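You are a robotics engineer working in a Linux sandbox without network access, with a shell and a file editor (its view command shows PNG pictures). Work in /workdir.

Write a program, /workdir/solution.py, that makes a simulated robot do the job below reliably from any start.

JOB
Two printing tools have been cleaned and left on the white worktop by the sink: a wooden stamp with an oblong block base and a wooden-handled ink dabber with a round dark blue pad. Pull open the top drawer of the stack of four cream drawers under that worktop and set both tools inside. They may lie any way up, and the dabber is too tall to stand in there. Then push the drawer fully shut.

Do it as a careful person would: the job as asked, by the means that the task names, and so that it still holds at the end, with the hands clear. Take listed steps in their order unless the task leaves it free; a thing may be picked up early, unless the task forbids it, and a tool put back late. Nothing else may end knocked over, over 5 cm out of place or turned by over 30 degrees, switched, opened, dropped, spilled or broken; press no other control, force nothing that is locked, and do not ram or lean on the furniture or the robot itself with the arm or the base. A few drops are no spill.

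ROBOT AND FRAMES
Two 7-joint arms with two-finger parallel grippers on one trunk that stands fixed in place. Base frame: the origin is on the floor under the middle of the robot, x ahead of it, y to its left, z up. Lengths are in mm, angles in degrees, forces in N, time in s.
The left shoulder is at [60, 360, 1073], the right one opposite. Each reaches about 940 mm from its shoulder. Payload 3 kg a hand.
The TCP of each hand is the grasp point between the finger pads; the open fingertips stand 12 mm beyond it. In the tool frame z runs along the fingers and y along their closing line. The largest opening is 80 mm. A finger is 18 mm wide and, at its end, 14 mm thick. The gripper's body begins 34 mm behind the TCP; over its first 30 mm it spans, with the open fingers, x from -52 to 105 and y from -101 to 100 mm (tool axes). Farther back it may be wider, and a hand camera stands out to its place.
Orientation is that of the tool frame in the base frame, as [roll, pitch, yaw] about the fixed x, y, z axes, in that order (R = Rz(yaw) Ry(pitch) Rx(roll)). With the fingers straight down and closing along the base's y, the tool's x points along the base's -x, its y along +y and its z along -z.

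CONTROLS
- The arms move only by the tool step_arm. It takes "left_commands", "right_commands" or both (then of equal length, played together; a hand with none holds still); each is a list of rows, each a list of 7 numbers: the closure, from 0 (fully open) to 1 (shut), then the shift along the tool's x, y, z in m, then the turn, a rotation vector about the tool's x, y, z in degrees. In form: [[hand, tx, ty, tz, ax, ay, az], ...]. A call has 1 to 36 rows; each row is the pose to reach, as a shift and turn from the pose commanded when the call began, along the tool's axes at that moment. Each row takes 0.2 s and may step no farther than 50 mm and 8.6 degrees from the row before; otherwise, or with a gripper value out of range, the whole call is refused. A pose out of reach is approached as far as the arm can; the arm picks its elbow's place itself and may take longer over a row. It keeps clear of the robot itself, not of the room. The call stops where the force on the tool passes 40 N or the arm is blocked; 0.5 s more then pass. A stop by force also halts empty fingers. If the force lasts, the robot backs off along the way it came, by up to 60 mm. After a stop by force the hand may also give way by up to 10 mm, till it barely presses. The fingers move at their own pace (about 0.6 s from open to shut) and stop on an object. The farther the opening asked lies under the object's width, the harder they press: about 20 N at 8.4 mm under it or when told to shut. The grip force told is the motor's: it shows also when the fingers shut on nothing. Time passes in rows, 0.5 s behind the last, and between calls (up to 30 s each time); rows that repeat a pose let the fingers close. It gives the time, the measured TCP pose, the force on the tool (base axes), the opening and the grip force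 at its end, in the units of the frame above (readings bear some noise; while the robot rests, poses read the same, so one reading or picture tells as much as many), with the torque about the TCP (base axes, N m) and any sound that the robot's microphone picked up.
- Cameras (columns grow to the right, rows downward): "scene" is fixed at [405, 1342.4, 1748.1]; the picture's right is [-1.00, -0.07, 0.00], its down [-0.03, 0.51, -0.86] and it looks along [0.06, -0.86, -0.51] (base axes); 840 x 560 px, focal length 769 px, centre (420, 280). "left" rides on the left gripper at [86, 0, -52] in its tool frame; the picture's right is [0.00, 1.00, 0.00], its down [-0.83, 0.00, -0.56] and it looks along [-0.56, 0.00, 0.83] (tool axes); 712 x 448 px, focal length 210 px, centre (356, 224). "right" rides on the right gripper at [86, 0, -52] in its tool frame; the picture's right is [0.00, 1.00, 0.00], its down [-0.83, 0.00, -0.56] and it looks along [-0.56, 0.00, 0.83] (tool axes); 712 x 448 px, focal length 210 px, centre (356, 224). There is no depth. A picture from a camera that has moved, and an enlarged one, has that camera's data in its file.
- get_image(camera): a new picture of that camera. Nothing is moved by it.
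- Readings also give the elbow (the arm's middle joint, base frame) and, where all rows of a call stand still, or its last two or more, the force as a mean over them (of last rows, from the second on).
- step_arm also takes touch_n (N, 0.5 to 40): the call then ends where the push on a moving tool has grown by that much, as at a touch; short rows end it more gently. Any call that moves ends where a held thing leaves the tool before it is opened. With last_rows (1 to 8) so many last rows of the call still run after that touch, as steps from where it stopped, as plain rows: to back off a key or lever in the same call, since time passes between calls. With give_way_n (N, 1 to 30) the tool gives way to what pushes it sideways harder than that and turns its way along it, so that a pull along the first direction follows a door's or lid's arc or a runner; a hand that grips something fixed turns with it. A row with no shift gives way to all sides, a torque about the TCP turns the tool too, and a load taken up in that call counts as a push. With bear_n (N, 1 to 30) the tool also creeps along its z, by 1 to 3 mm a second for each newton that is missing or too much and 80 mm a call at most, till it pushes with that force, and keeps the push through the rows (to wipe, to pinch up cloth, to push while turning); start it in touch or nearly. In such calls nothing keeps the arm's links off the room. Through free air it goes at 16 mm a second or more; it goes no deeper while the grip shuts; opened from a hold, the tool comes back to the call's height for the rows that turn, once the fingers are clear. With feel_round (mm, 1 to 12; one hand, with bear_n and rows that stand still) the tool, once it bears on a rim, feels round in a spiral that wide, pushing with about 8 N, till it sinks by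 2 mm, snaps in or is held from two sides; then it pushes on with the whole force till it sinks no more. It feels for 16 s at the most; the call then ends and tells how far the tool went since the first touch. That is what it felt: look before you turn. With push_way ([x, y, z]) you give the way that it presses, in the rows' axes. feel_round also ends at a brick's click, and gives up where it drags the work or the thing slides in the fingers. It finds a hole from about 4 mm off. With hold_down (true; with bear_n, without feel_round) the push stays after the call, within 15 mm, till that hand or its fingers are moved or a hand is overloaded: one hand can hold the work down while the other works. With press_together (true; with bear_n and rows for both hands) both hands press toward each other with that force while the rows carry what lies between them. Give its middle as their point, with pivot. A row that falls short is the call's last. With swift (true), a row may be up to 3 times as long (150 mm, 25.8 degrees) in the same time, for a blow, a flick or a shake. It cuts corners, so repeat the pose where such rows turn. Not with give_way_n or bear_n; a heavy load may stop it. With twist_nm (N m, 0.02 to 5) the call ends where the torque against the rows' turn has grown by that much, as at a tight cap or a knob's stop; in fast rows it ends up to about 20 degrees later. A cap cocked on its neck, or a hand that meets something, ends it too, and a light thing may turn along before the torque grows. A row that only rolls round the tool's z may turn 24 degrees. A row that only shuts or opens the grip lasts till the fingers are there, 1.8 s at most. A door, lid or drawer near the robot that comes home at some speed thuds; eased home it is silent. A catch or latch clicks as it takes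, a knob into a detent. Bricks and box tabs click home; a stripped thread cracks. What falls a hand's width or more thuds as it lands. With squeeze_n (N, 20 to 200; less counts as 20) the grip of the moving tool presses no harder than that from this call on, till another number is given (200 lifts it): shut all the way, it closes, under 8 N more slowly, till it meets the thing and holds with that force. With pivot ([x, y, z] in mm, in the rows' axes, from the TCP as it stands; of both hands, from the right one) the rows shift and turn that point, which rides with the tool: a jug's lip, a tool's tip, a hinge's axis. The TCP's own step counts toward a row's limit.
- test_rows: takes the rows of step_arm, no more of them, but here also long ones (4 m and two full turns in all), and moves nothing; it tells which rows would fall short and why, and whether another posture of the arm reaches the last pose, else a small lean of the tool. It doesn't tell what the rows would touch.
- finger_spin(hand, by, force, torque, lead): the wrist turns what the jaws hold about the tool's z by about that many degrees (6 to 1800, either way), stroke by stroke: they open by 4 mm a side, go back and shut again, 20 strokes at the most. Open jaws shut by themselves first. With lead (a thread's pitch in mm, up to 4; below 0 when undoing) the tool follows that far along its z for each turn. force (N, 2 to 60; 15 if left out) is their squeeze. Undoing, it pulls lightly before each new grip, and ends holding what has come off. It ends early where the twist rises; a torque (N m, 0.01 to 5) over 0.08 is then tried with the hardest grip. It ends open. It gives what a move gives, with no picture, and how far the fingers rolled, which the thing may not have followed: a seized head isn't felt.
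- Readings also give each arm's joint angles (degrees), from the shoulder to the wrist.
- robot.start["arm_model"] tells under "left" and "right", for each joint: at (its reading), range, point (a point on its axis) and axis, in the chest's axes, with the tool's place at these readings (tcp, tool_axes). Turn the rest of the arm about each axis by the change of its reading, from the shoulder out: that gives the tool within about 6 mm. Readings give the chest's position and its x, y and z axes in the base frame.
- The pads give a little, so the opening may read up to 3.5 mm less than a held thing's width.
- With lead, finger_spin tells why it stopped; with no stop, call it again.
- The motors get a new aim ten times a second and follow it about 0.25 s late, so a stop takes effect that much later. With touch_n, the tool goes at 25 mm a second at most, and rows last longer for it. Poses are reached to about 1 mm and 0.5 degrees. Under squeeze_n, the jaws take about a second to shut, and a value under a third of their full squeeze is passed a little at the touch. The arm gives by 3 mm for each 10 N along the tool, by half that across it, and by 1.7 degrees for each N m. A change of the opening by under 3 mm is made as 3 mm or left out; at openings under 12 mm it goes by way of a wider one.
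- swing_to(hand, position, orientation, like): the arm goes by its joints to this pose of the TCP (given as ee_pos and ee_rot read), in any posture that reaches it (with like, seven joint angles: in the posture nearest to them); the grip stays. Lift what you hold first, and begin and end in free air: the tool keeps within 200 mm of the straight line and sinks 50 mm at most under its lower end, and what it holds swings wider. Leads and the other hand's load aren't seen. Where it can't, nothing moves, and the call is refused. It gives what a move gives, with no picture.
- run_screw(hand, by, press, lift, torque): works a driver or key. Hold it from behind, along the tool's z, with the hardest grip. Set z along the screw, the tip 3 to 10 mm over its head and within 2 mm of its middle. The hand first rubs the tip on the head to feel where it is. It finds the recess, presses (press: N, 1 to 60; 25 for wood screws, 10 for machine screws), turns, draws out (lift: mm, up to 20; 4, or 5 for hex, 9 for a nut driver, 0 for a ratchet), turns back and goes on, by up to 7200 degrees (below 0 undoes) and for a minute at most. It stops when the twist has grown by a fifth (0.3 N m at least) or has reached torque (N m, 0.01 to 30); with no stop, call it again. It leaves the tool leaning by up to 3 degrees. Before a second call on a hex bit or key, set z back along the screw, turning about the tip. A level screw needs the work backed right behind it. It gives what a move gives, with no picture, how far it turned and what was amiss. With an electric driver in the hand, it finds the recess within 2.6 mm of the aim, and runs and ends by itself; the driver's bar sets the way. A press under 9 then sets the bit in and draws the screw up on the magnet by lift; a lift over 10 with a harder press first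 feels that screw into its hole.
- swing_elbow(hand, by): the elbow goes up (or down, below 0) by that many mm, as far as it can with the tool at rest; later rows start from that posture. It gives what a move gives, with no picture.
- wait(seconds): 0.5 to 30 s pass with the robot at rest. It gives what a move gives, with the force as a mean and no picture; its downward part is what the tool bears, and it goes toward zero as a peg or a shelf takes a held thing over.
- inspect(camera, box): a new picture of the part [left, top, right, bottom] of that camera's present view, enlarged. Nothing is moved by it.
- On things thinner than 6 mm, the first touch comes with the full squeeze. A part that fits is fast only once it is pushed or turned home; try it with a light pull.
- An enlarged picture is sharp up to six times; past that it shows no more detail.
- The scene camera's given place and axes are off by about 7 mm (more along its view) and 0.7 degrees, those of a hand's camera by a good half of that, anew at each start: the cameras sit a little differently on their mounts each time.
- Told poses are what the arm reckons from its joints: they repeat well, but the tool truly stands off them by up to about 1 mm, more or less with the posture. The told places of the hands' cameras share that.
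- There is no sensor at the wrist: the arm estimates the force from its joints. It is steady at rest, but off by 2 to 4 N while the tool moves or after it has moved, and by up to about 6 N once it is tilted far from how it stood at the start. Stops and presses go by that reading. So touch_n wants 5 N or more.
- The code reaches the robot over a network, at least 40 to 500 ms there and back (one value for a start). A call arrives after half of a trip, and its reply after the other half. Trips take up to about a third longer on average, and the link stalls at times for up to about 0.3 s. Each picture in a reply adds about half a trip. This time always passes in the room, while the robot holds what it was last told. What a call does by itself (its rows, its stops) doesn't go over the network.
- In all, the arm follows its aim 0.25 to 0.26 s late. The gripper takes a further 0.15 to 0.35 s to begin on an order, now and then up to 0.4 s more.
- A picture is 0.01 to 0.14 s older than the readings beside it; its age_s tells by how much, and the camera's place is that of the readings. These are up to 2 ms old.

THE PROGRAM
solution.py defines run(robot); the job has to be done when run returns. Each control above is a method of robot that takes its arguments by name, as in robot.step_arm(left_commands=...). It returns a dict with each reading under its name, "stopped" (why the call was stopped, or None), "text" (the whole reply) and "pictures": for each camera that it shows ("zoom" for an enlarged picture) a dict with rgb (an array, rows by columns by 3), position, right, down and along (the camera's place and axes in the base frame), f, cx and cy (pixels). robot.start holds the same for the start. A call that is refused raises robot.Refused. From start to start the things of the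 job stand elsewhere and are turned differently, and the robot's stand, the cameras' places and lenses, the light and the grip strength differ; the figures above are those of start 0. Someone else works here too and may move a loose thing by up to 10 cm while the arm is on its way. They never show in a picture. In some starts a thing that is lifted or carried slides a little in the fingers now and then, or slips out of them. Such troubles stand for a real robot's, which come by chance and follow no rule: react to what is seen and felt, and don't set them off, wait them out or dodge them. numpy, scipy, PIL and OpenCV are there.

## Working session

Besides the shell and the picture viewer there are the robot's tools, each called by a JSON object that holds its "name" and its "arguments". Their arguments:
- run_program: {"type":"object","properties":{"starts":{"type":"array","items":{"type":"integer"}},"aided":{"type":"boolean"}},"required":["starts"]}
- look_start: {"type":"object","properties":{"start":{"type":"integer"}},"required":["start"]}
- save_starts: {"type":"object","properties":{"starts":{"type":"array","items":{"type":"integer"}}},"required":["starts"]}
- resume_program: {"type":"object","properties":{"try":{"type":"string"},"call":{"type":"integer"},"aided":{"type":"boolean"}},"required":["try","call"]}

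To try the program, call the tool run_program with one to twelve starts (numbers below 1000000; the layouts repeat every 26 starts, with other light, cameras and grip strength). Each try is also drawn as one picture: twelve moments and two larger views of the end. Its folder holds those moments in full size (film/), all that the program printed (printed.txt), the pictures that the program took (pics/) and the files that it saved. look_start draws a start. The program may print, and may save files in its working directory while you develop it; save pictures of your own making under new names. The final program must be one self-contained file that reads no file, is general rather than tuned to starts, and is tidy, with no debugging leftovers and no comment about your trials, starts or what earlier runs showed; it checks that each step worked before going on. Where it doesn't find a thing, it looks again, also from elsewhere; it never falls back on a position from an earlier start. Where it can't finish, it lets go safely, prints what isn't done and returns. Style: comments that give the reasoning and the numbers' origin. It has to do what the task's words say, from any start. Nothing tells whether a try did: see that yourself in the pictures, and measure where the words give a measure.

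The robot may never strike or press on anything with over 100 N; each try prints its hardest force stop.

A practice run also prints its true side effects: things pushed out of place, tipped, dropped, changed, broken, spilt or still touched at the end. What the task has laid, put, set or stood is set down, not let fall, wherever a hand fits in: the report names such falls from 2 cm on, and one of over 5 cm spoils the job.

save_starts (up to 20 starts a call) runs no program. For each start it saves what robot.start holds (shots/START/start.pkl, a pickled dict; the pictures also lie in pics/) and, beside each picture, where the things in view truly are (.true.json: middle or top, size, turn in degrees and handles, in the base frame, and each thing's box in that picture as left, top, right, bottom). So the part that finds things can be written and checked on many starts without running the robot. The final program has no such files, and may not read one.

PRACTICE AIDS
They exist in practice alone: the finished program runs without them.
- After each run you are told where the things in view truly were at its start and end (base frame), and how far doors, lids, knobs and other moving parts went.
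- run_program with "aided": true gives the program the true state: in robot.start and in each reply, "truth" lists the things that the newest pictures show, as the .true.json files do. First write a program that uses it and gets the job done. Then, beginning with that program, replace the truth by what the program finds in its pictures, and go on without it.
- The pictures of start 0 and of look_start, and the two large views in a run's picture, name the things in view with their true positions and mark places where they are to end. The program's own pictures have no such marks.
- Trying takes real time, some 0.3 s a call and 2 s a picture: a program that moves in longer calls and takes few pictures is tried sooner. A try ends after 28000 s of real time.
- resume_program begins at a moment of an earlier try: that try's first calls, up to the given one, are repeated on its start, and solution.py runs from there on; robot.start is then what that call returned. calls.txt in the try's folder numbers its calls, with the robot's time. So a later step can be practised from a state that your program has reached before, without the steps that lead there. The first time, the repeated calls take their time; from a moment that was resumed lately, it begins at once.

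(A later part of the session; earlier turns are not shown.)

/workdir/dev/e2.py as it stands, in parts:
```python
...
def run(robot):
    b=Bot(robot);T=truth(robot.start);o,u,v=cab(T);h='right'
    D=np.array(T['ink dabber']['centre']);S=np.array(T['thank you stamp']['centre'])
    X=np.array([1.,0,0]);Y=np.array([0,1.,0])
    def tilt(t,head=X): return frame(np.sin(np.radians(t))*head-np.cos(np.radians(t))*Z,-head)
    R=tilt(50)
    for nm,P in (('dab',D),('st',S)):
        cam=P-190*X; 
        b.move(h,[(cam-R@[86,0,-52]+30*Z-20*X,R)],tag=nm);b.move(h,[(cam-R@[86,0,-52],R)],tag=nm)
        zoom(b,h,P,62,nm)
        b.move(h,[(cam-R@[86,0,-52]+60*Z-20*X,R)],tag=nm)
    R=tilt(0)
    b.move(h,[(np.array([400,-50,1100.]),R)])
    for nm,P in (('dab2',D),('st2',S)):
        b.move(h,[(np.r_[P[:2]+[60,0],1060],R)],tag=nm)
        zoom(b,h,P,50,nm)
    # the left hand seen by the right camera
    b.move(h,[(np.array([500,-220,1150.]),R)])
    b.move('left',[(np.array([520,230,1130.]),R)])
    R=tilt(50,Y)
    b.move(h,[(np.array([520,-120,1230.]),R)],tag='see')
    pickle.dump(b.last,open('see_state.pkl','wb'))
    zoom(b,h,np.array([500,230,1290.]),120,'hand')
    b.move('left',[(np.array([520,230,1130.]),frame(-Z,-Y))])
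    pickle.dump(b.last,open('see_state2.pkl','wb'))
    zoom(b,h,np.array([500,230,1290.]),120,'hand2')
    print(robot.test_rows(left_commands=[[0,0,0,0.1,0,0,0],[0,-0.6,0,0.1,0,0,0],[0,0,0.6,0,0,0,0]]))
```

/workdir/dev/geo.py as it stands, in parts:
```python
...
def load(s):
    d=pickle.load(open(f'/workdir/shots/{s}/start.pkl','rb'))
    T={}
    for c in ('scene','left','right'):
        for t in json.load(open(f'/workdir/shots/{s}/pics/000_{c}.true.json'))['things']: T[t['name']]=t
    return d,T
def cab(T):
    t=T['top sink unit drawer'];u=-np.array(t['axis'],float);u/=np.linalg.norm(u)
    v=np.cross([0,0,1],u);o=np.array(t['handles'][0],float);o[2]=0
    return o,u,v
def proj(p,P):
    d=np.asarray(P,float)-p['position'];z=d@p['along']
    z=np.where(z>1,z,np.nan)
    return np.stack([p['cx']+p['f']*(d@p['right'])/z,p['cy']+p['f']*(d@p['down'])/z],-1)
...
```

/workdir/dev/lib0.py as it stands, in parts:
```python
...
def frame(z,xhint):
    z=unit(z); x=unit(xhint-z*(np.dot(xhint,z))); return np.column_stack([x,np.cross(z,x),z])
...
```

View /workdir/dev/a.png

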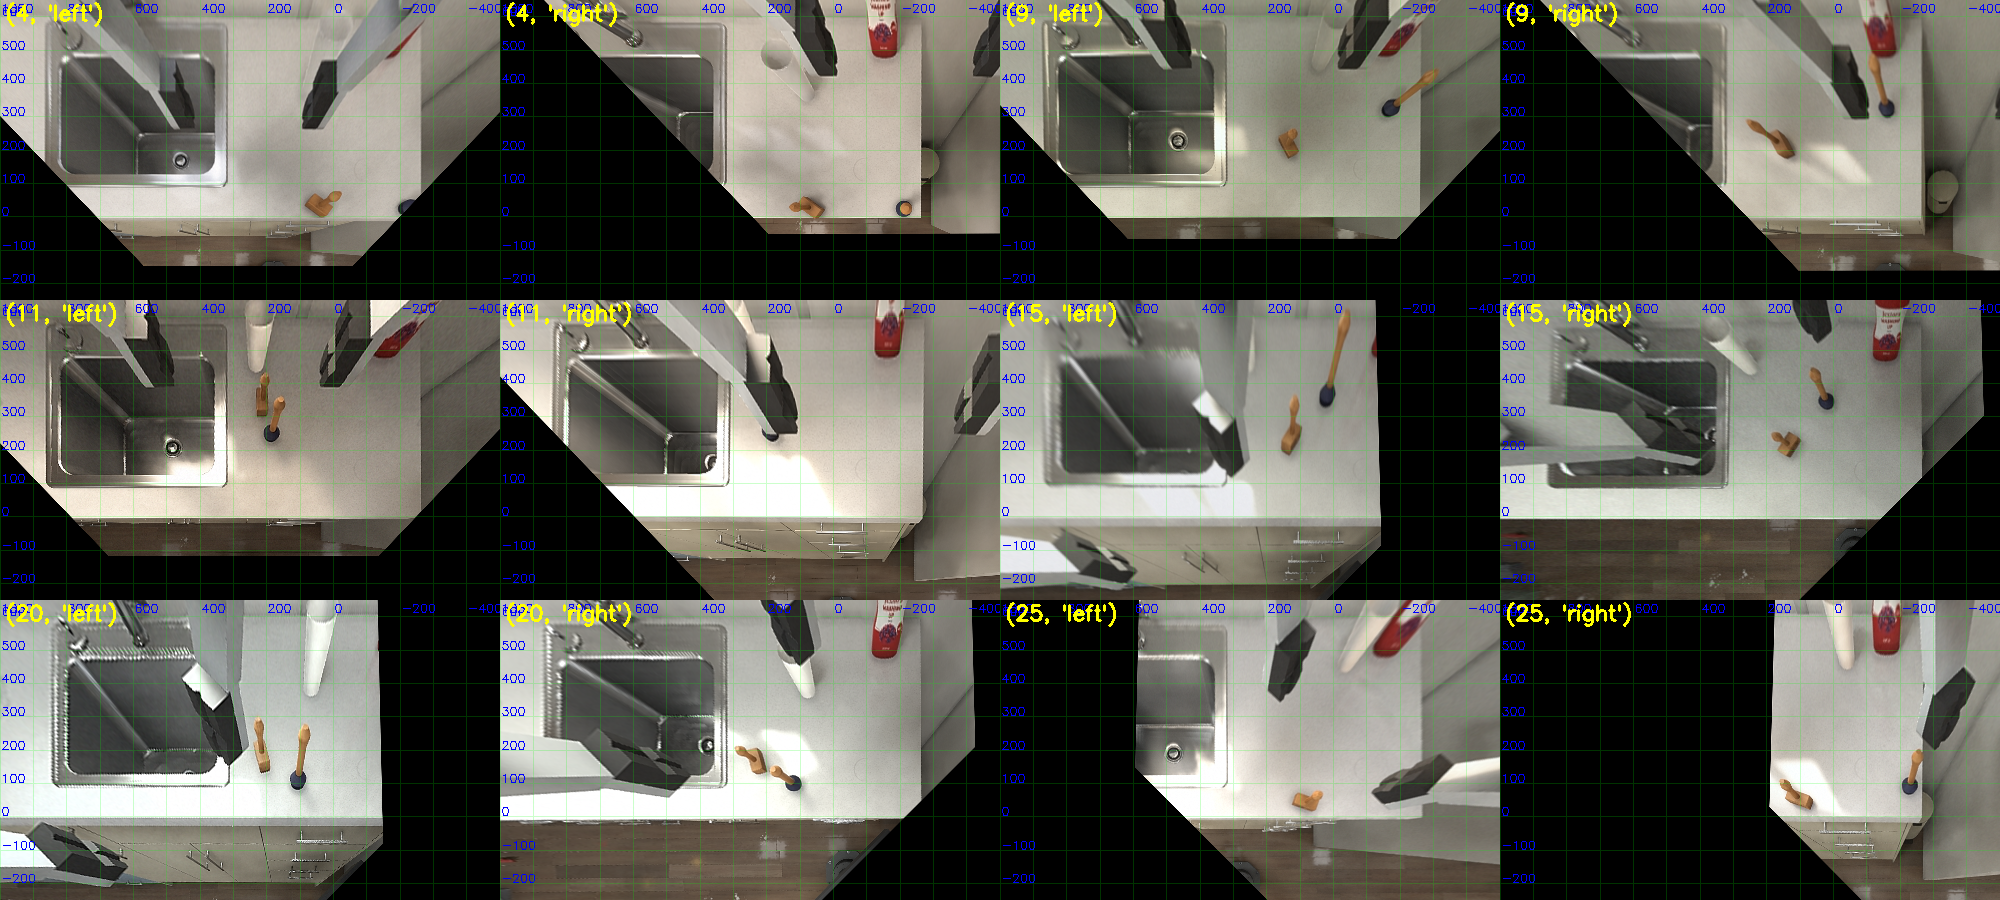

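```bash
mkdir -p /workdir/src; cd /workdir; cat > src/10_base.py <<'E'
"""Put the stamp and the ink dabber into the top drawer by the sink, and shut it.

The hand cameras find the cabinet by the outline of its worktop and the tools by their
silhouettes. Every motion is picked from a list of candidates by trying it on a model of the
arms and the room first. One hand works at a time while the other is parked.
Lengths are in mm, angles in degrees, forces in N.
"""
import itertools
from collections import namedtuple

import cv2
import numpy as np
from scipy.ndimage import map_coordinates
from scipy.spatial.distance import cdist
from scipy.spatial.transform import Rotation

X, Y, Z = np.eye(3)
SIDES = ("left", "right")

# The furniture, measured in pictures, in the cabinet's frame: its origin is on the floor under
# the middle of the shut top drawer's bar, x runs into the cabinet, y to the left, z up.
TOP_Z, TOP_UNDER_Z = 910, 880           # the worktop's faces
TOP_FRONT, TOP_BACK, TOP_END = -4, 596, -263
BASIN_X, BASIN_Y = (129, 480), (358, 830)
BAR_Z, BAR_THICK = 805, 12              # its posts stand at y = +-80
PANEL_X, PANEL_Y, PANEL_Z = (32, 50), 240, (732, 877)       # the drawer's front
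BOX_FRONT, BOX_Y, BOX_WALL = 62, 200, 12                    # the inside of the drawer's box
FLOOR_Z, RIM_Z = 768, 845


class Trouble(Exception):
    """A step did not work out; the text says which and how."""


# --------------------------------------------------------------------------------- geometry

def unit(vector):
    return np.asarray(vector, float) / np.linalg.norm(vector)


def turn(axis, degrees):
    return Rotation.from_rotvec(np.asarray(axis, float) * degrees, degrees=True).as_matrix()


class Pose(namedtuple("Pose", "p R")):
    """A place and a rotation matrix. Poses chain with @ and map points by a call."""

    def __matmul__(self, other):
        return Pose(self(other.p), self.R @ other.R)

    def __call__(self, points):
        return np.asarray(points, float) @ self.R.T + self.p

    def inverse(self):
        return Pose(-self.R.T @ self.p, self.R.T)

    def shifted(self, by):
        return Pose(self.p + by, self.R)

    def backed(self, by):
        """The hand drawn back along its fingers."""
        return self.shifted(-by * self.R[:, 2])


def flat_pose(x, y, yaw):
    return Pose(np.array([x, y, 0.0]), turn(Z, yaw))


def bearing(vector):
    return np.degrees(np.arctan2(vector[1], vector[0]))


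def wrapped(degrees):
    return (degrees + 180) % 360 - 180


def pointing(heading, tilt):
    """Fingers down, then tilted toward the heading; the hand's camera is on the near side."""
    return turn(Z, heading) @ turn(Y, 180 - tilt)


def between(start, way, step, angle):
    """Poses along straight lines through the way, at most a step and an angle apart."""
    poses = []
    for end in way:
        spin = Rotation.from_matrix(start.R.T @ end.R).as_rotvec(degrees=True)
        count = max(1, int(np.ceil(max(np.linalg.norm(end.p - start.p) / step, np.linalg.norm(spin) / angle))))
        poses += [Pose(start.p + (end.p - start.p) * k / count, start.R @ turn(spin, k / count))
                  for k in range(1, count + 1)]
        start = end
    return poses


def grid(*axes):
    return np.stack(np.meshgrid(*axes, indexing="ij"), -1).reshape(-1, len(axes)).astype(float)


def climb(score, start, steps, halvings):
    """Pattern search for the highest score. Returns the place and its score."""
    best, steps = np.array(start, float), np.array(steps, float)
    top = score(best)
    moves = [m for m in np.vstack([np.diag(steps), -np.diag(steps)]) if m.any()]
    for scale in 0.5 ** np.arange(halvings + 1):
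        gained = True
        while gained:
            gained = False
            for move in moves:
                value = score(best + move * scale)
                if value > top:
                    best, top, gained = best + move * scale, value, True
    return best, top


E
cat > src/20_vision.py <<'E'
# ----------------------------------------------------------------------------------- seeing

# A hand camera's nominal place, and the tip edge and outer edge of each black pad on the side
# that faces it, with the fingers open (tool frame; means over many pictures).
CAMERA_MOUNT = np.array([86.5, 0.0, -51.7])
PAD_EDGES = [((9, 39 * s, 9.5), (9, 49.5 * s, 9.5), (0, 0, 1)) for s in (-1, 1)] + \
            [((9, 49.5 * s, 9.5), (9, 49.5 * s, -5.5), (0, s, 0)) for s in (-1, 1)]


def edge_samples(edges, pitch):
    """Points along edges (from, to, normal toward the bright side), and their normals."""
    points, normals = [], []
    for a, b, normal in edges:
        a, b = np.array(a, float), np.array(b, float)
        count = int(np.linalg.norm(b - a) / pitch)
        points += [a + (b - a) * (k + 0.5) / count for k in range(count)]
        normals += [normal] * count
    return np.array(points), np.array(normals, float)


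class View:
    """A picture with its camera. Pixels are array indices; `seen` is 0 where the hand hides the room."""

    def __init__(self, picture, position=None):
        self.rgb = np.asarray(picture["rgb"], np.float32)
        axes = np.column_stack([picture["right"], picture["down"], picture["along"]])
        self.camera = Pose(np.array(picture["position"] if position is None else position, float), axes)
        self.f, self.centre = picture["f"], np.array([picture["cx"], picture["cy"]]) - 0.5
        self.seen = np.ones(self.rgb.shape[:2], np.float32)
        # Logarithms turn light and colour cast into offsets. In blue, white stands out best
        # from the cream fronts and the brown floor.
        self.log = np.log(cv2.GaussianBlur(self.rgb, (0, 0), 0.7) + 10)
        self.blue = np.ascontiguousarray(self.log[..., 2])

    def project(self, points):
        local = (points - self.camera.p) @ self.camera.R
        return self.centre + self.f * local[..., :2] / np.maximum(local[..., 2:], 1e-3)

    def on_level(self, pixels, z):
        """Where the pixels' rays meet a level plane (far away where they don't)."""
        flat = (pixels - self.centre) / self.f
        rays = np.concatenate([flat, np.ones_like(flat[..., :1])], -1) @ self.camera.R.T
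        return self.camera.p + rays * (z - self.camera.p[2]) / np.minimum(rays[..., 2:], -1e-3)

    def sample(self, image, points):
        pixels = self.project(points)
        return map_coordinates(image, [pixels[..., 1], pixels[..., 0]], order=1)

    def contrast(self, points, across):
        """How much brighter it is at points + across than at points - across: -1 to 1, 0 if unseen."""
        ends = np.stack([points + across, points - across])
        bright, dark = self.sample(self.blue, ends)
        return np.tanh(2 * (bright - dark)) * (self.sample(self.seen, ends).min(0) > 0.99)

    def hide_hand(self, tool, gap):
        """Blank out the gripper's body and fingers, each with some mm to spare."""
        parts = [grid((-25, 25), (-105, 105), (-55, -31))]
        for s in (-1, 1):
            pad = grid((-11, 11), s * (gap / 2 + np.array([-3, 17])), (-8, 13))
            root = grid((-13, 13), s * (gap / 2 + np.array([6, 32])), (-34,))
            parts += [pad, np.vstack([root, grid((-11, 11), s * (gap / 2 + np.array([4, 18])), (-6,))])]
        for part in parts:
            cv2.fillConvexPoly(self.seen, cv2.convexHull(self.project(tool(part)).astype(np.int32)), 0)


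def find_mount(picture, tool):
    """Where the hand's camera really sits (tool frame), by the open pads in its picture; None if unclear.

    The mount is off by about 3 mm each way, a third of a pad's width. Matching the pads takes
    that error out right where it matters, at the fingertips."""
    view = View(picture, tool(CAMERA_MOUNT))
    points, normals = edge_samples(PAD_EDGES, 1.5)
    offset = np.zeros(3)
    for step, count, reach in ((1.5, 8, 1.3), (0.5, 4, 0.8), (0.15, 4, 0.6)):
        tries = offset + step * grid(*[np.arange(-count, count + 1)] * 3)
        scores = view.contrast(tool(points - tries[:, None]), reach * normals @ tool.R.T).mean(1)
        offset = tries[scores.argmax()]
    return CAMERA_MOUNT + offset if scores.max() > 0.5 else None


def outline_scores(views, edges, places, yaw, reach):
    """Summed contrast along level edges of the cabinet, for each place (x, y) of its origin."""
    points, normals = edge_samples(edges, 20)
    outer = (points[:, 0] == TOP_FRONT) | (points[:, 1] == TOP_END)
    rotation = turn(Z, yaw)
    points, normals = points @ rotation.T + np.insert(places, 2, 0, axis=-1)[..., None, :], normals @ rotation.T
    total = 0
    for view in views:
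        # Seen from outside, the slab's white side shows too, and its lower edge is the outline.
        facing = outer & (((points - view.camera.p) * normals).sum(-1) > 0)
        total = total + view.contrast(points - facing[..., None] * (TOP_Z - TOP_UNDER_Z) * Z, reach * normals).sum(-1)
    return total


FRONT_EDGE = [((TOP_FRONT, TOP_END, TOP_Z), (TOP_FRONT, BASIN_Y[1], TOP_Z), X)]
END_EDGE = [((TOP_FRONT, TOP_END, TOP_Z), (TOP_BACK, TOP_END, TOP_Z), Y)]
BASIN_EDGES = [((BASIN_X[0], BASIN_Y[0] + 40, TOP_Z), (BASIN_X[0], BASIN_Y[1] - 40, TOP_Z), -X)] + \
              [((BASIN_X[0] + 40, y, TOP_Z), (BASIN_X[1] - 40, y, TOP_Z), n) for y, n in zip(BASIN_Y, (-Y, Y))]
OUTLINE = FRONT_EDGE + END_EDGE + BASIN_EDGES


def find_cabinet(views):
    """The cabinet's frame from the worktop's front edge, its end and the basin; None if unclear."""
    # Long edges ahead of the robot are candidates for the front; the rest of the outline
    # settles which one it is and where along it the drawers are.
    endless = [((TOP_FRONT, -900, TOP_Z), (TOP_FRONT, 900, TOP_Z), X)]
    distances, yaws = np.arange(200, 900, 6.0), np.arange(-90, 90, 1.0)
    lines = np.array([outline_scores(views, endless, np.outer(distances, turn(Z, yaw)[:2, 0]), yaw, 6) for yaw in yaws])
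    found = []
    for _ in range(6):
        i, j = np.unravel_index(lines.argmax(), lines.shape)
        lines[max(i - 4, 0):i + 5, max(j - 3, 0):j + 4] = -np.inf
        places = flat_pose(0, 0, yaws[i])(grid([distances[j]], np.arange(-800, 800, 5), [0]))[:, :2]
        best = [*places[outline_scores(views, OUTLINE, places, yaws[i], 8).argmax()], yaws[i]]
        for reach in (6, 3):
            best, score = climb(lambda c: outline_scores(views, OUTLINE, c[:2], c[2], reach), best, (3, 3, 0.4), 3)
        found.append((score, tuple(best)))
    best = np.array(max(found)[1])
    front, rest = (outline_scores(views, e, best[:2], best[2], 6) for e in (FRONT_EDGE, END_EDGE + BASIN_EDGES))
    # A clear edge scores nearly 1 for each 20 mm, so this asks for some 30 cm of each kind.
    return flat_pose(*best) if min(front, rest) > 15 else None


def lathe(*profile):
    """Points round a turned part, from its (height, radius) pairs."""
    angles = np.radians(np.arange(0, 360, 22.5))
    return np.array([(r * np.cos(a), r * np.sin(a), z) for z, r in profile for a in angles])


WOOD, BLUE = 1, 2

# The tools, measured in close-ups, standing on z = 0. parts: convex pieces with their colours.
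# rests: the turns from upright in which one can lie still. balls: (x, y, z, radius) that fill it.
# hold: the height at which the handle is gripped, and its thickness there.
Shape = namedtuple("Shape", "name parts rests balls hold thick")
DABBER = Shape("ink dabber",
               [(lathe((0, 21), (10, 24), (22, 12)), BLUE), (lathe((22, 9), (70, 9)), WOOD),
                (lathe((70, 9), (84, 13.5), (95, 6)), WOOD)],
               [np.eye(3), turn(Y, 98)],
               np.array([(x, y, 10, 10) for x, y in ((14, 0), (-14, 0), (0, 14), (0, -14))]
                        + [(0, 0, z, 10) for z in (30, 45, 60)] + [(0, 0, 82, 13.5)], float),
               58, 18)
STAMP = Shape("stamp",
              [(grid((-32, 32), (-16, 16), (2, 20)), WOOD), (lathe((20, 8), (44, 7)), WOOD),
               (lathe((44, 7), (59, 12.5), (70, 6)), WOOD)],
              [np.eye(3), turn(X, 93), turn(Y, 90), turn(Y, 116.6)],
              np.array([(x, y, 10, 10) for x in (-24, 0, 24) for y in (-8, 8)]
                       + [(0, 0, 35, 9), (0, 0, 58, 12.5)], float),
              58, 25)


def corners(shape):
    return np.vstack([points for points, _ in shape.parts])


def resting(shape, rotation, x, y, level):
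    """The pose of a tool so turned, on a level, with the middle of its axis over (x, y)."""
    points = corners(shape)
    middle = rotation[:, 2] * points[:, 2].max() / 2
    return Pose(np.array([x - middle[0], y - middle[1], level - (points @ rotation[2]).min()]), rotation)


def colour_maps(view, white_points):
    """How wooden and how dark blue each pixel is (0 to 1), against the white at those points."""
    seen = white_points[view.sample(view.seen, white_points) > 0.99]
    white = [np.median(view.sample(view.log[..., c], seen) if len(seen) > 20 else view.log[..., c]) for c in range(3)]
    red, green, blue = np.moveaxis(view.log - np.float32(white), -1, 0)
    warm = red - blue

    def ramp(value, low, high):
        return np.clip((value - low) / (high - low), 0, 1)

    # In these logarithms the wood has red 0.9 over blue, with green about half way between;
    # the red bottle's green is as low as its blue. The pad is dark with blue 0.4 over red.
    wood = ramp(warm, 0.3, 0.6) * ramp((green - blue) / np.maximum(warm, 0.1), 0.15, 0.3)
    return wood * view.seen, ramp(-warm, 0.05, 0.2) * ramp(-green, 0.5, 0.9) * view.seen


class Patch:
    """The colour maps of a view round one place, at about a pixel per mm, to lay silhouettes on."""
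    SIZE = 260

    def __init__(self, view, maps, place):
        self.view, self.middle = view, view.project(place)
        self.zoom = np.linalg.norm(place - view.camera.p) / view.f * (unit(place - view.camera.p) @ view.camera.R[:, 2]) ** 1.5
        warp = np.column_stack([np.eye(2) * self.zoom, self.SIZE / 2 - self.middle * self.zoom])
        self.seen, self.wood, self.blue = (cv2.warpAffine(m, warp, (self.SIZE, self.SIZE)) for m in (view.seen, *maps))
        self.gain = {WOOD: 2 * self.wood - self.seen, BLUE: 2 * self.blue - self.seen}

    def draw(self, shape, pose):
        labels = np.zeros((self.SIZE, self.SIZE), np.uint8)
        parts = [(pose(points), colour) for points, colour in shape.parts]
        for points, colour in sorted(parts, key=lambda part: -np.linalg.norm(part[0].mean(0) - self.view.camera.p)):
            pixels = np.clip((self.view.project(points) - self.middle) * self.zoom + self.SIZE / 2, -1e4, 1e4)
            cv2.fillConvexPoly(labels, cv2.convexHull((pixels * 16).astype(np.int32)), colour, shift=4)
        return labels

    def score(self, shape, pose):
        labels = self.draw(shape, pose)
        return sum(float(gain[labels == colour].sum()) for colour, gain in self.gain.items())

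    def overlap(self, shape, pose):
        """Pixels that agree, and pixels that either the silhouette or the colours close round it claim."""
        labels = self.draw(shape, pose)
        rim = (cv2.dilate(labels, np.ones((17, 17))) > 0) & (labels == 0)
        agree = self.wood[labels == WOOD].sum() + self.blue[labels == BLUE].sum()
        return np.array([agree, self.seen[labels > 0].sum() + (self.wood + self.blue)[rim].sum()])


# A level on which a tool may be: its height, and its x and y ranges in the cabinet's frame.
Surface = namedtuple("Surface", "z x y")
WORKTOP = Surface(TOP_Z, (TOP_FRONT, TOP_BACK), (TOP_END, BASIN_Y[0]))
Sighting = namedtuple("Sighting", "shape pose upright level match")


def covers(surface, points, spare=0):
    return ((points[..., 0] > surface.x[0] - spare) & (points[..., 0] < surface.x[1] + spare)
            & (points[..., 1] > surface.y[0] - spare) & (points[..., 1] < surface.y[1] + spare))


def find_tool(shape, views, cabinet, surface):
    """The best fit of a tool's silhouette, in any way that it can rest, to the wood seen on a surface."""
    whites = cabinet(grid(np.linspace(*surface.x, 16), np.linspace(*surface.y, 16), [surface.z]))
    maps = [colour_maps(view, whites) for view in views]
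    places = []
    for view, (wood, blue) in zip(views, maps):
        count, labels, stats, middles = cv2.connectedComponentsWithStats((wood + blue > 0.6).astype(np.uint8))
        for k in range(1, count):
            place = view.on_level(middles[k], surface.z + 25)
            area = stats[k, cv2.CC_STAT_AREA] * ((place - view.camera.p) @ view.camera.R[:, 2] / view.f) ** 2
            # A tool shows 1000 to 3000 square mm; parts of it may be hidden, or both may overlap.
            if (300 < area < 20000 and covers(surface, cabinet.inverse()(place), 40)
                    and wood[labels == k].mean() > 0.2 and all(np.linalg.norm(place - p) > 25 for p in places)):
                places.append(place)
    best = None
    for place in places:
        patches = [Patch(view, m, place) for view, m in zip(views, maps) if (place - view.camera.p) @ view.camera.R[:, 2] > 50]
        for rest in shape.rests:
            upright = rest[2, 2] > 0.99

            def posed(c):
                return resting(shape, turn(Z, c[2]) @ rest, c[0], c[1], surface.z)

            def score(c):
                return sum(patch.score(shape, posed(c)) for patch in patches)

            yaws = range(0, 360, 30) if not upright else range(0, 180, 45) if shape is STAMP else [0]
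            spin = 15 * (len(yaws) > 1)
            rough = [climb(score, (*place[:2], yaw), (16, 16, 0), 1) for yaw in yaws]
            fits = [climb(score, c, (6, 6, spin), 4) for c, _ in sorted(rough, key=lambda r: -r[1])[:2]]
            pose = posed(max(fits, key=lambda fit: fit[1])[0])
            agree, claimed = sum(patch.overlap(shape, pose) for patch in patches)
            # The added area keeps a tool that is mostly hidden from matching on a few pixels.
            match = agree / (claimed + 100)
            if covers(surface, cabinet.inverse()(pose(30 * Z)), 10) and (best is None or match > best.match):
                best = Sighting(shape, pose, upright, surface.z, match)
    return best if best and best.match > 0.55 else None


E
cat > dev/tv.py <<'E'
import sys,time; sys.path.insert(0,'dev')
import geo
exec(open('src/10_base.py').read()+open('src/20_vision.py').read())
np.set_printoptions(precision=1,suppress=True,linewidth=200)
def startviews(d):
    V=[]
    for h in SIDES:
        tool=Pose(np.array(d[h+'_ee_pos']),Rotation.from_euler('xyz',d[h+'_ee_rot'],degrees=True).as_matrix())
        m=find_mount(d['pictures'][h],tool); assert m is not None
        v=View(d['pictures'][h],tool(m));v.hide_hand(tool,80);V.append(v)
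    return V
if __name__=='__main__':
  E=[]
  for s in map(int,sys.argv[1:]):
    d,T=geo.load(s);o,u,v=geo.cab(T);t=time.time()
    V=startviews(d);t1=time.time();C=find_cabinet(V);t2=time.time()
    if C is None: print(s,'NO CABINET');continue
    tr=flat_pose(o[0],o[1],bearing(u));e=tr.inverse()@C
    out=f'{s} cab {e.p[:2]} {bearing(e.R[:,0]):.2f} sc {[round(float(outline_scores(V,x,C.p[:2],bearing(C.R[:,0]),6))) for x in (FRONT_EDGE,END_EDGE,BASIN_EDGES)]}'
    E.append([*e.p[:2],bearing(e.R[:,0])])
    for sh,n in ((DABBER,'ink dabber'),(STAMP,'thank you stamp')):
        f=find_tool(sh,V,C,WORKTOP)
        out+=f' | {sh.name} '+('NONE' if f is None else f'{f.pose.p[:2]-T[n]["centre"][:2]} up {f.upright} m {f.match:.2f}'+(f' yaw {wrapped(2*(bearing(f.pose.R[:,0])-T[n]["yaw"]))/2:.0f}' if sh is STAMP else ''))
    print(out,f't {t1-t:.1f} {t2-t1:.1f} {time.time()-t2:.1f}',flush=True)
  print(np.round(np.mean(E,0),2).tolist(),np.round(np.std(E,0),2).tolist())
E
(python3 dev/tv.py $(seq 0 19) > dev/o1.txt 2>&1 &  python3 dev/tv.py $(seq 20 39) > dev/o2.txt 2>&1; wait); cat dev/o1.txt dev/o2.txt
```

```text
0 cab [ 1.6 -1.5] 0.05 sc [45, 34, 33] | ink dabber NONE | stamp [ 2.6 -0.6] up True m 0.80 yaw -4 t 0.2 2.0 2.1
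1 cab [16.1 -1.4] -0.25 sc [52, 38, 19] | ink dabber [-1.  -1.5] up True m 0.67 | stamp [13.1  0.9] up False m 0.57 yaw -13 t 0.2 2.0 1.6
2 cab [ 1.5 -0.7] -0.05 sc [38, 36, 33] | ink dabber [ 0.1 -1.5] up True m 0.69 | stamp [ 2.2 -1. ] up True m 0.72 yaw -7 t 0.1 1.4 1.7
3 cab [11.   1.2] -0.15 sc [50, 41, 25] | ink dabber [ 0.5 -0.7] up True m 0.75 | stamp [ 1.4 -0.9] up True m 0.77 yaw 4 t 0.2 2.0 1.7
4 cab [0.2 1.9] -0.10 sc [40, 40, 34] | ink dabber [-1.1  1.1] up True m 0.74 | stamp [-1.1  1.5] up True m 0.81 yaw 0 t 0.1 1.9 1.0
5 cab [ 0.6 -0.2] 0.30 sc [50, 42, 28] | ink dabber [-0.2 -0.8] up True m 0.74 | stamp [-3.   0.4] up True m 0.84 yaw -1 t 0.2 2.0 1.7
6 cab [0.5 1.7] 0.15 sc [48, 40, 26] | ink dabber [-1.1  1.3] up True m 0.79 | stamp [-0.7 -0.3] up True m 0.79 yaw -2 t 0.2 1.6 1.8
7 cab [ 2.8 -5. ] 0.40 sc [61, 47, 34] | ink dabber [2.8 0.6] up True m 0.70 | stamp [ 4.  -1.3] up True m 0.79 yaw -3 t 0.2 1.8 1.6
8 cab [ 3.5 -2. ] 0.25 sc [41, 45, 30] | ink dabber NONE | stamp [ 2.9 -0.6] up True m 0.85 yaw -1 t 0.1 1.8 1.5
9 cab [2.5 1.1] 0.15 sc [60, 44, 34] | ink dabber NONE | stamp [1.8 2.3] up True m 0.75 yaw 5 t 0.1 1.5 1.6
10 cab [1.  1.4] 0.20 sc [45, 34, 16] | ink dabber [-1.1  2.2] up True m 0.55 | stamp [-1.1  2.1] up True m 0.82 yaw 3 t 0.1 1.5 1.1
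11 cab [ 3.1 -7.5] -0.15 sc [72, 19, 34] | ink dabber [1.3 0.1] up True m 0.70 | stamp [2.8 0.2] up True m 0.77 yaw -6 t 0.2 2.0 1.1
12 cab [-39.2  -6. ] 0.40 sc [37, 43, 37] | ink dabber NONE | stamp [-2.5 -1.4] up True m 0.81 yaw 1 t 0.1 2.0 1.5
13 cab [ 5.5 -1.5] 0.10 sc [62, 43, 21] | ink dabber [ 2.8 -0.5] up True m 0.64 | stamp [8.8 1.8] up True m 0.68 yaw -7 t 0.2 1.9 1.7
14 cab [ 1.1 -0.5] 0.20 sc [62, 24, 43] | ink dabber [-0.2  2.4] up True m 0.71 | stamp [1.3 3.3] up True m 0.76 yaw -1 t 0.1 1.7 1.6
15 cab [-0.3 -1.4] 0.15 sc [70, 14, 26] | ink dabber [0.7 1.8] up True m 0.64 | stamp [1.7 2.5] up True m 0.71 yaw 4 t 0.1 2.0 1.6
16 cab [ 1.2 -5.2] 0.25 sc [60, 39, 37] | ink dabber [-3.2  0.4] up True m 0.69 | stamp [ 1.9 -5.1] up True m 0.76 yaw 10 t 0.1 1.3 1.7
17 cab [ 2.4 -1. ] 0.20 sc [49, 42, 33] | ink dabber NONE | stamp [1.2 2.9] up True m 0.75 yaw 5 t 0.1 2.0 1.6
18 cab [2.1 3.9] 0.10 sc [62, 18, 29] | ink dabber [-0.2  1.7] up True m 0.77 | stamp [3.2 0.7] up True m 0.76 yaw -0 t 0.2 1.7 1.0
19 cab [-51.9   1.6] 0.15 sc [36, 43, 19] | ink dabber [-0.5  3.7] up True m 0.70 | stamp [-1.7  3.4] up True m 0.78 yaw -2 t 0.2 1.9 1.8
[-1.73, -1.05, 0.12] [15.23, 2.88, 0.17]
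20 cab [ 3.  -0.6] 0.20 sc [76, 16, 31] | ink dabber [-2.9 -2. ] up True m 0.66 | stamp [-0.7 -0.8] up True m 0.63 yaw 6 t 0.2 1.7 1.8
21 cab [2.  1.5] -0.05 sc [42, 47, 38] | ink dabber NONE | stamp [0.6 2.7] up True m 0.72 yaw 4 t 0.2 1.9 1.1
22 cab [1.2 5.8] 0.35 sc [40, 23, 20] | ink dabber [ 1.  -1.5] up True m 0.73 | stamp [ 1.5 -1.6] up True m 0.64 yaw 1 t 0.1 1.3 2.0
23 cab [ 2.7 -3.8] 0.25 sc [56, 39, 37] | ink dabber [ 2.9 -1.5] up True m 0.68 | stamp [4.9 2.5] up True m 0.76 yaw 4 t 0.1 2.1 1.9
24 cab [-1.5 -0.6] -0.40 sc [17, 33, 21] | ink dabber [-2.7 -3.5] up True m 0.75 | stamp [ 1.1 -2.6] up True m 0.80 yaw 2 t 0.1 1.7 1.8
25 cab [ 5.4 -1.5] -0.10 sc [39, 15, 11] | ink dabber [5.6 1.6] up True m 0.72 | stamp [3.7 2.7] up True m 0.76 yaw 0 t 0.2 1.7 1.1
26 cab [0.5 3.9] 0.15 sc [41, 24, 14] | ink dabber NONE | stamp [ 0.4 -2.9] up True m 0.72 yaw -4 t 0.2 1.7 1.0
27 cab [10.9 -0.6] 0.00 sc [46, 43, 14] | ink dabber [ 0.3 -1.2] up True m 0.77 | stamp [5.1 2.5] up True m 0.79 yaw 1 t 0.2 1.8 2.4
28 cab [-64.8  -3.5] 0.40 sc [43, 44, 5] | ink dabber [4.8 0.7] up True m 0.70 | stamp [1.8 1.5] up True m 0.76 yaw -2 t 0.2 1.9 1.6
29 cab [ 0.5 -3. ] -0.10 sc [45, 41, 19] | ink dabber [-1.2 -1.5] up True m 0.72 | stamp [ 1.4 -1.3] up True m 0.70 yaw 4 t 0.2 1.9 1.6
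30 cab [3.5 0.5] -0.60 sc [36, 39, 15] | ink dabber [ 0.  -1.1] up True m 0.77 | stamp [ 1.6 -1.2] up True m 0.84 yaw 2 t 0.2 1.7 2.3
31 cab [ 3.1 -2.9] 0.20 sc [41, 39, 23] | ink dabber NONE | stamp [2.6 1.2] up True m 0.72 yaw -1 t 0.1 1.7 2.3
32 cab [ 1.4 -1.4] 0.40 sc [58, 40, 29] | ink dabber [-1.2 -0.2] up True m 0.77 | stamp [-0.6 -0. ] up True m 0.79 yaw 1 t 0.2 1.7 1.5
33 cab [1.7 2.1] 0.25 sc [34, 39, 23] | ink dabber [4.6 2.8] up True m 0.65 | stamp [2.6 2.8] up True m 0.76 yaw -3 t 0.1 1.7 1.1
34 cab [-2.  -1.3] 0.30 sc [54, 40, 34] | ink dabber [-2.5  0.7] up True m 0.72 | stamp [-2.6  1. ] up True m 0.77 yaw 1 t 0.1 1.6 1.4
35 cab [-1.2  1.6] -0.20 sc [50, 44, 27] | ink dabber [-3.3 -0. ] up True m 0.62 | stamp [0.6 1.7] up True m 0.73 yaw 1 t 0.1 1.9 1.7
36 cab [10.8 -1.4] -0.10 sc [39, 39, 6] | ink dabber [ 1.3 -0.2] up True m 0.73 | stamp [ 1.5 -0.4] up True m 0.81 yaw -1 t 0.1 1.3 1.4
37 cab [ 2.  -0.4] 0.00 sc [61, 25, 40] | ink dabber [ 0.5 -2.2] up True m 0.65 | stamp [ 1.7 -1.9] up True m 0.67 yaw -5 t 0.1 2.0 1.1
38 cab [4.2 1.2] 0.05 sc [55, 40, 37] | ink dabber [1.8 1.8] up True m 0.72 | stamp [3.  1.9] up True m 0.79 yaw -0 t 0.1 1.6 1.6
39 cab [ 0.  -4.3] 0.20 sc [51, 36, 30] | ink dabber NONE | stamp [ 0.1 -0.6] up True m 0.75 yaw -7 t 0.2 2.1 1.9
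[-0.83, -0.43, 0.06] [15.03, 2.52, 0.26]
```

```bash
cd /workdir; ls; ls src dev runs; cat src/10_base.py
```

```text
dev
pics
runs
shots
solution.py
src
start0
summ.py
dev:
a.png
above.png
b.png
e1.py
e2.py
front.png
geo.py
lib0.py
o1.txt
o2.txt
offs.pkl
sheet.py
t1.py
t2.py
t3.py
t4.py
t5.py
tv.py

runs:
003_start0
003_start15
004_start15
004_start18
005_start15
005_start18
006_start15
006_start18
007_start15
007_start18
008_start10

src:
10_base.py
20_vision.py
"""Put the stamp and the ink dabber into the top drawer by the sink, and shut it.

The hand cameras find the cabinet by the outline of its worktop and the tools by their
silhouettes. Every motion is picked from a list of candidates by trying it on a model of the
arms and the room first. One hand works at a time while the other is parked.
Lengths are in mm, angles in degrees, forces in N.
"""
import itertools
from collections import namedtuple

import cv2
import numpy as np
from scipy.ndimage import map_coordinates
from scipy.spatial.distance import cdist
from scipy.spatial.transform import Rotation

X, Y, Z = np.eye(3)
SIDES = ("left", "right")

# The furniture, measured in pictures, in the cabinet's frame: its origin is on the floor under
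# the middle of the shut top drawer's bar, x runs into the cabinet, y to the left, z up.
TOP_Z, TOP_UNDER_Z = 910, 880           # the worktop's faces
TOP_FRONT, TOP_BACK, TOP_END = -4, 596, -263
BASIN_X, BASIN_Y = (129, 480), (358, 830)
BAR_Z, BAR_THICK = 805, 12              # its posts stand at y = +-80
PANEL_X, PANEL_Y, PANEL_Z = (32, 50), 240, (732, 877)       # the drawer's front
BOX_FRONT, BOX_Y, BOX_WALL = 62, 200, 12                    # the inside of the drawer's box
FLOOR_Z, RIM_Z = 768, 845


class Trouble(Exception):
    """A step did not work out; the text says which and how."""


# --------------------------------------------------------------------------------- geometry

def unit(vector):
    return np.asarray(vector, float) / np.linalg.norm(vector)


def turn(axis, degrees):
    return Rotation.from_rotvec(np.asarray(axis, float) * degrees, degrees=True).as_matrix()


class Pose(namedtuple("Pose", "p R")):
    """A place and a rotation matrix. Poses chain with @ and map points by a call."""

    def __matmul__(self, other):
        return Pose(self(other.p), self.R @ other.R)

    def __call__(self, points):
        return np.asarray(points, float) @ self.R.T + self.p

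    def inverse(self):
        return Pose(-self.R.T @ self.p, self.R.T)

    def shifted(self, by):
        return Pose(self.p + by, self.R)

    def backed(self, by):
        """The hand drawn back along its fingers."""
        return self.shifted(-by * self.R[:, 2])


def flat_pose(x, y, yaw):
    return Pose(np.array([x, y, 0.0]), turn(Z, yaw))


def bearing(vector):
    return np.degrees(np.arctan2(vector[1], vector[0]))


def wrapped(degrees):
    return (degrees + 180) % 360 - 180


def pointing(heading, tilt):
    """Fingers down, then tilted toward the heading; the hand's camera is on the near side."""
    return turn(Z, heading) @ turn(Y, 180 - tilt)


def between(start, way, step, angle):
    """Poses along straight lines through the way, at most a step and an angle apart."""
    poses = []
    for end in way:
        spin = Rotation.from_matrix(start.R.T @ end.R).as_rotvec(degrees=True)
        count = max(1, int(np.ceil(max(np.linalg.norm(end.p - start.p) / step, np.linalg.norm(spin) / angle))))
        poses += [Pose(start.p + (end.p - start.p) * k / count, start.R @ turn(spin, k / count))
                  for k in range(1, count + 1)]
        start = end
    return poses


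def grid(*axes):
    return np.stack(np.meshgrid(*axes, indexing="ij"), -1).reshape(-1, len(axes)).astype(float)


def climb(score, start, steps, halvings):
    """Pattern search for the highest score. Returns the place and its score."""
    best, steps = np.array(start, float), np.array(steps, float)
    top = score(best)
    moves = [m for m in np.vstack([np.diag(steps), -np.diag(steps)]) if m.any()]
    for scale in 0.5 ** np.arange(halvings + 1):
        gained = True
        while gained:
            gained = False
            for move in moves:
                value = score(best + move * scale)
                if value > top:
                    best, top, gained = best + move * scale, value, True
    return best, top
```

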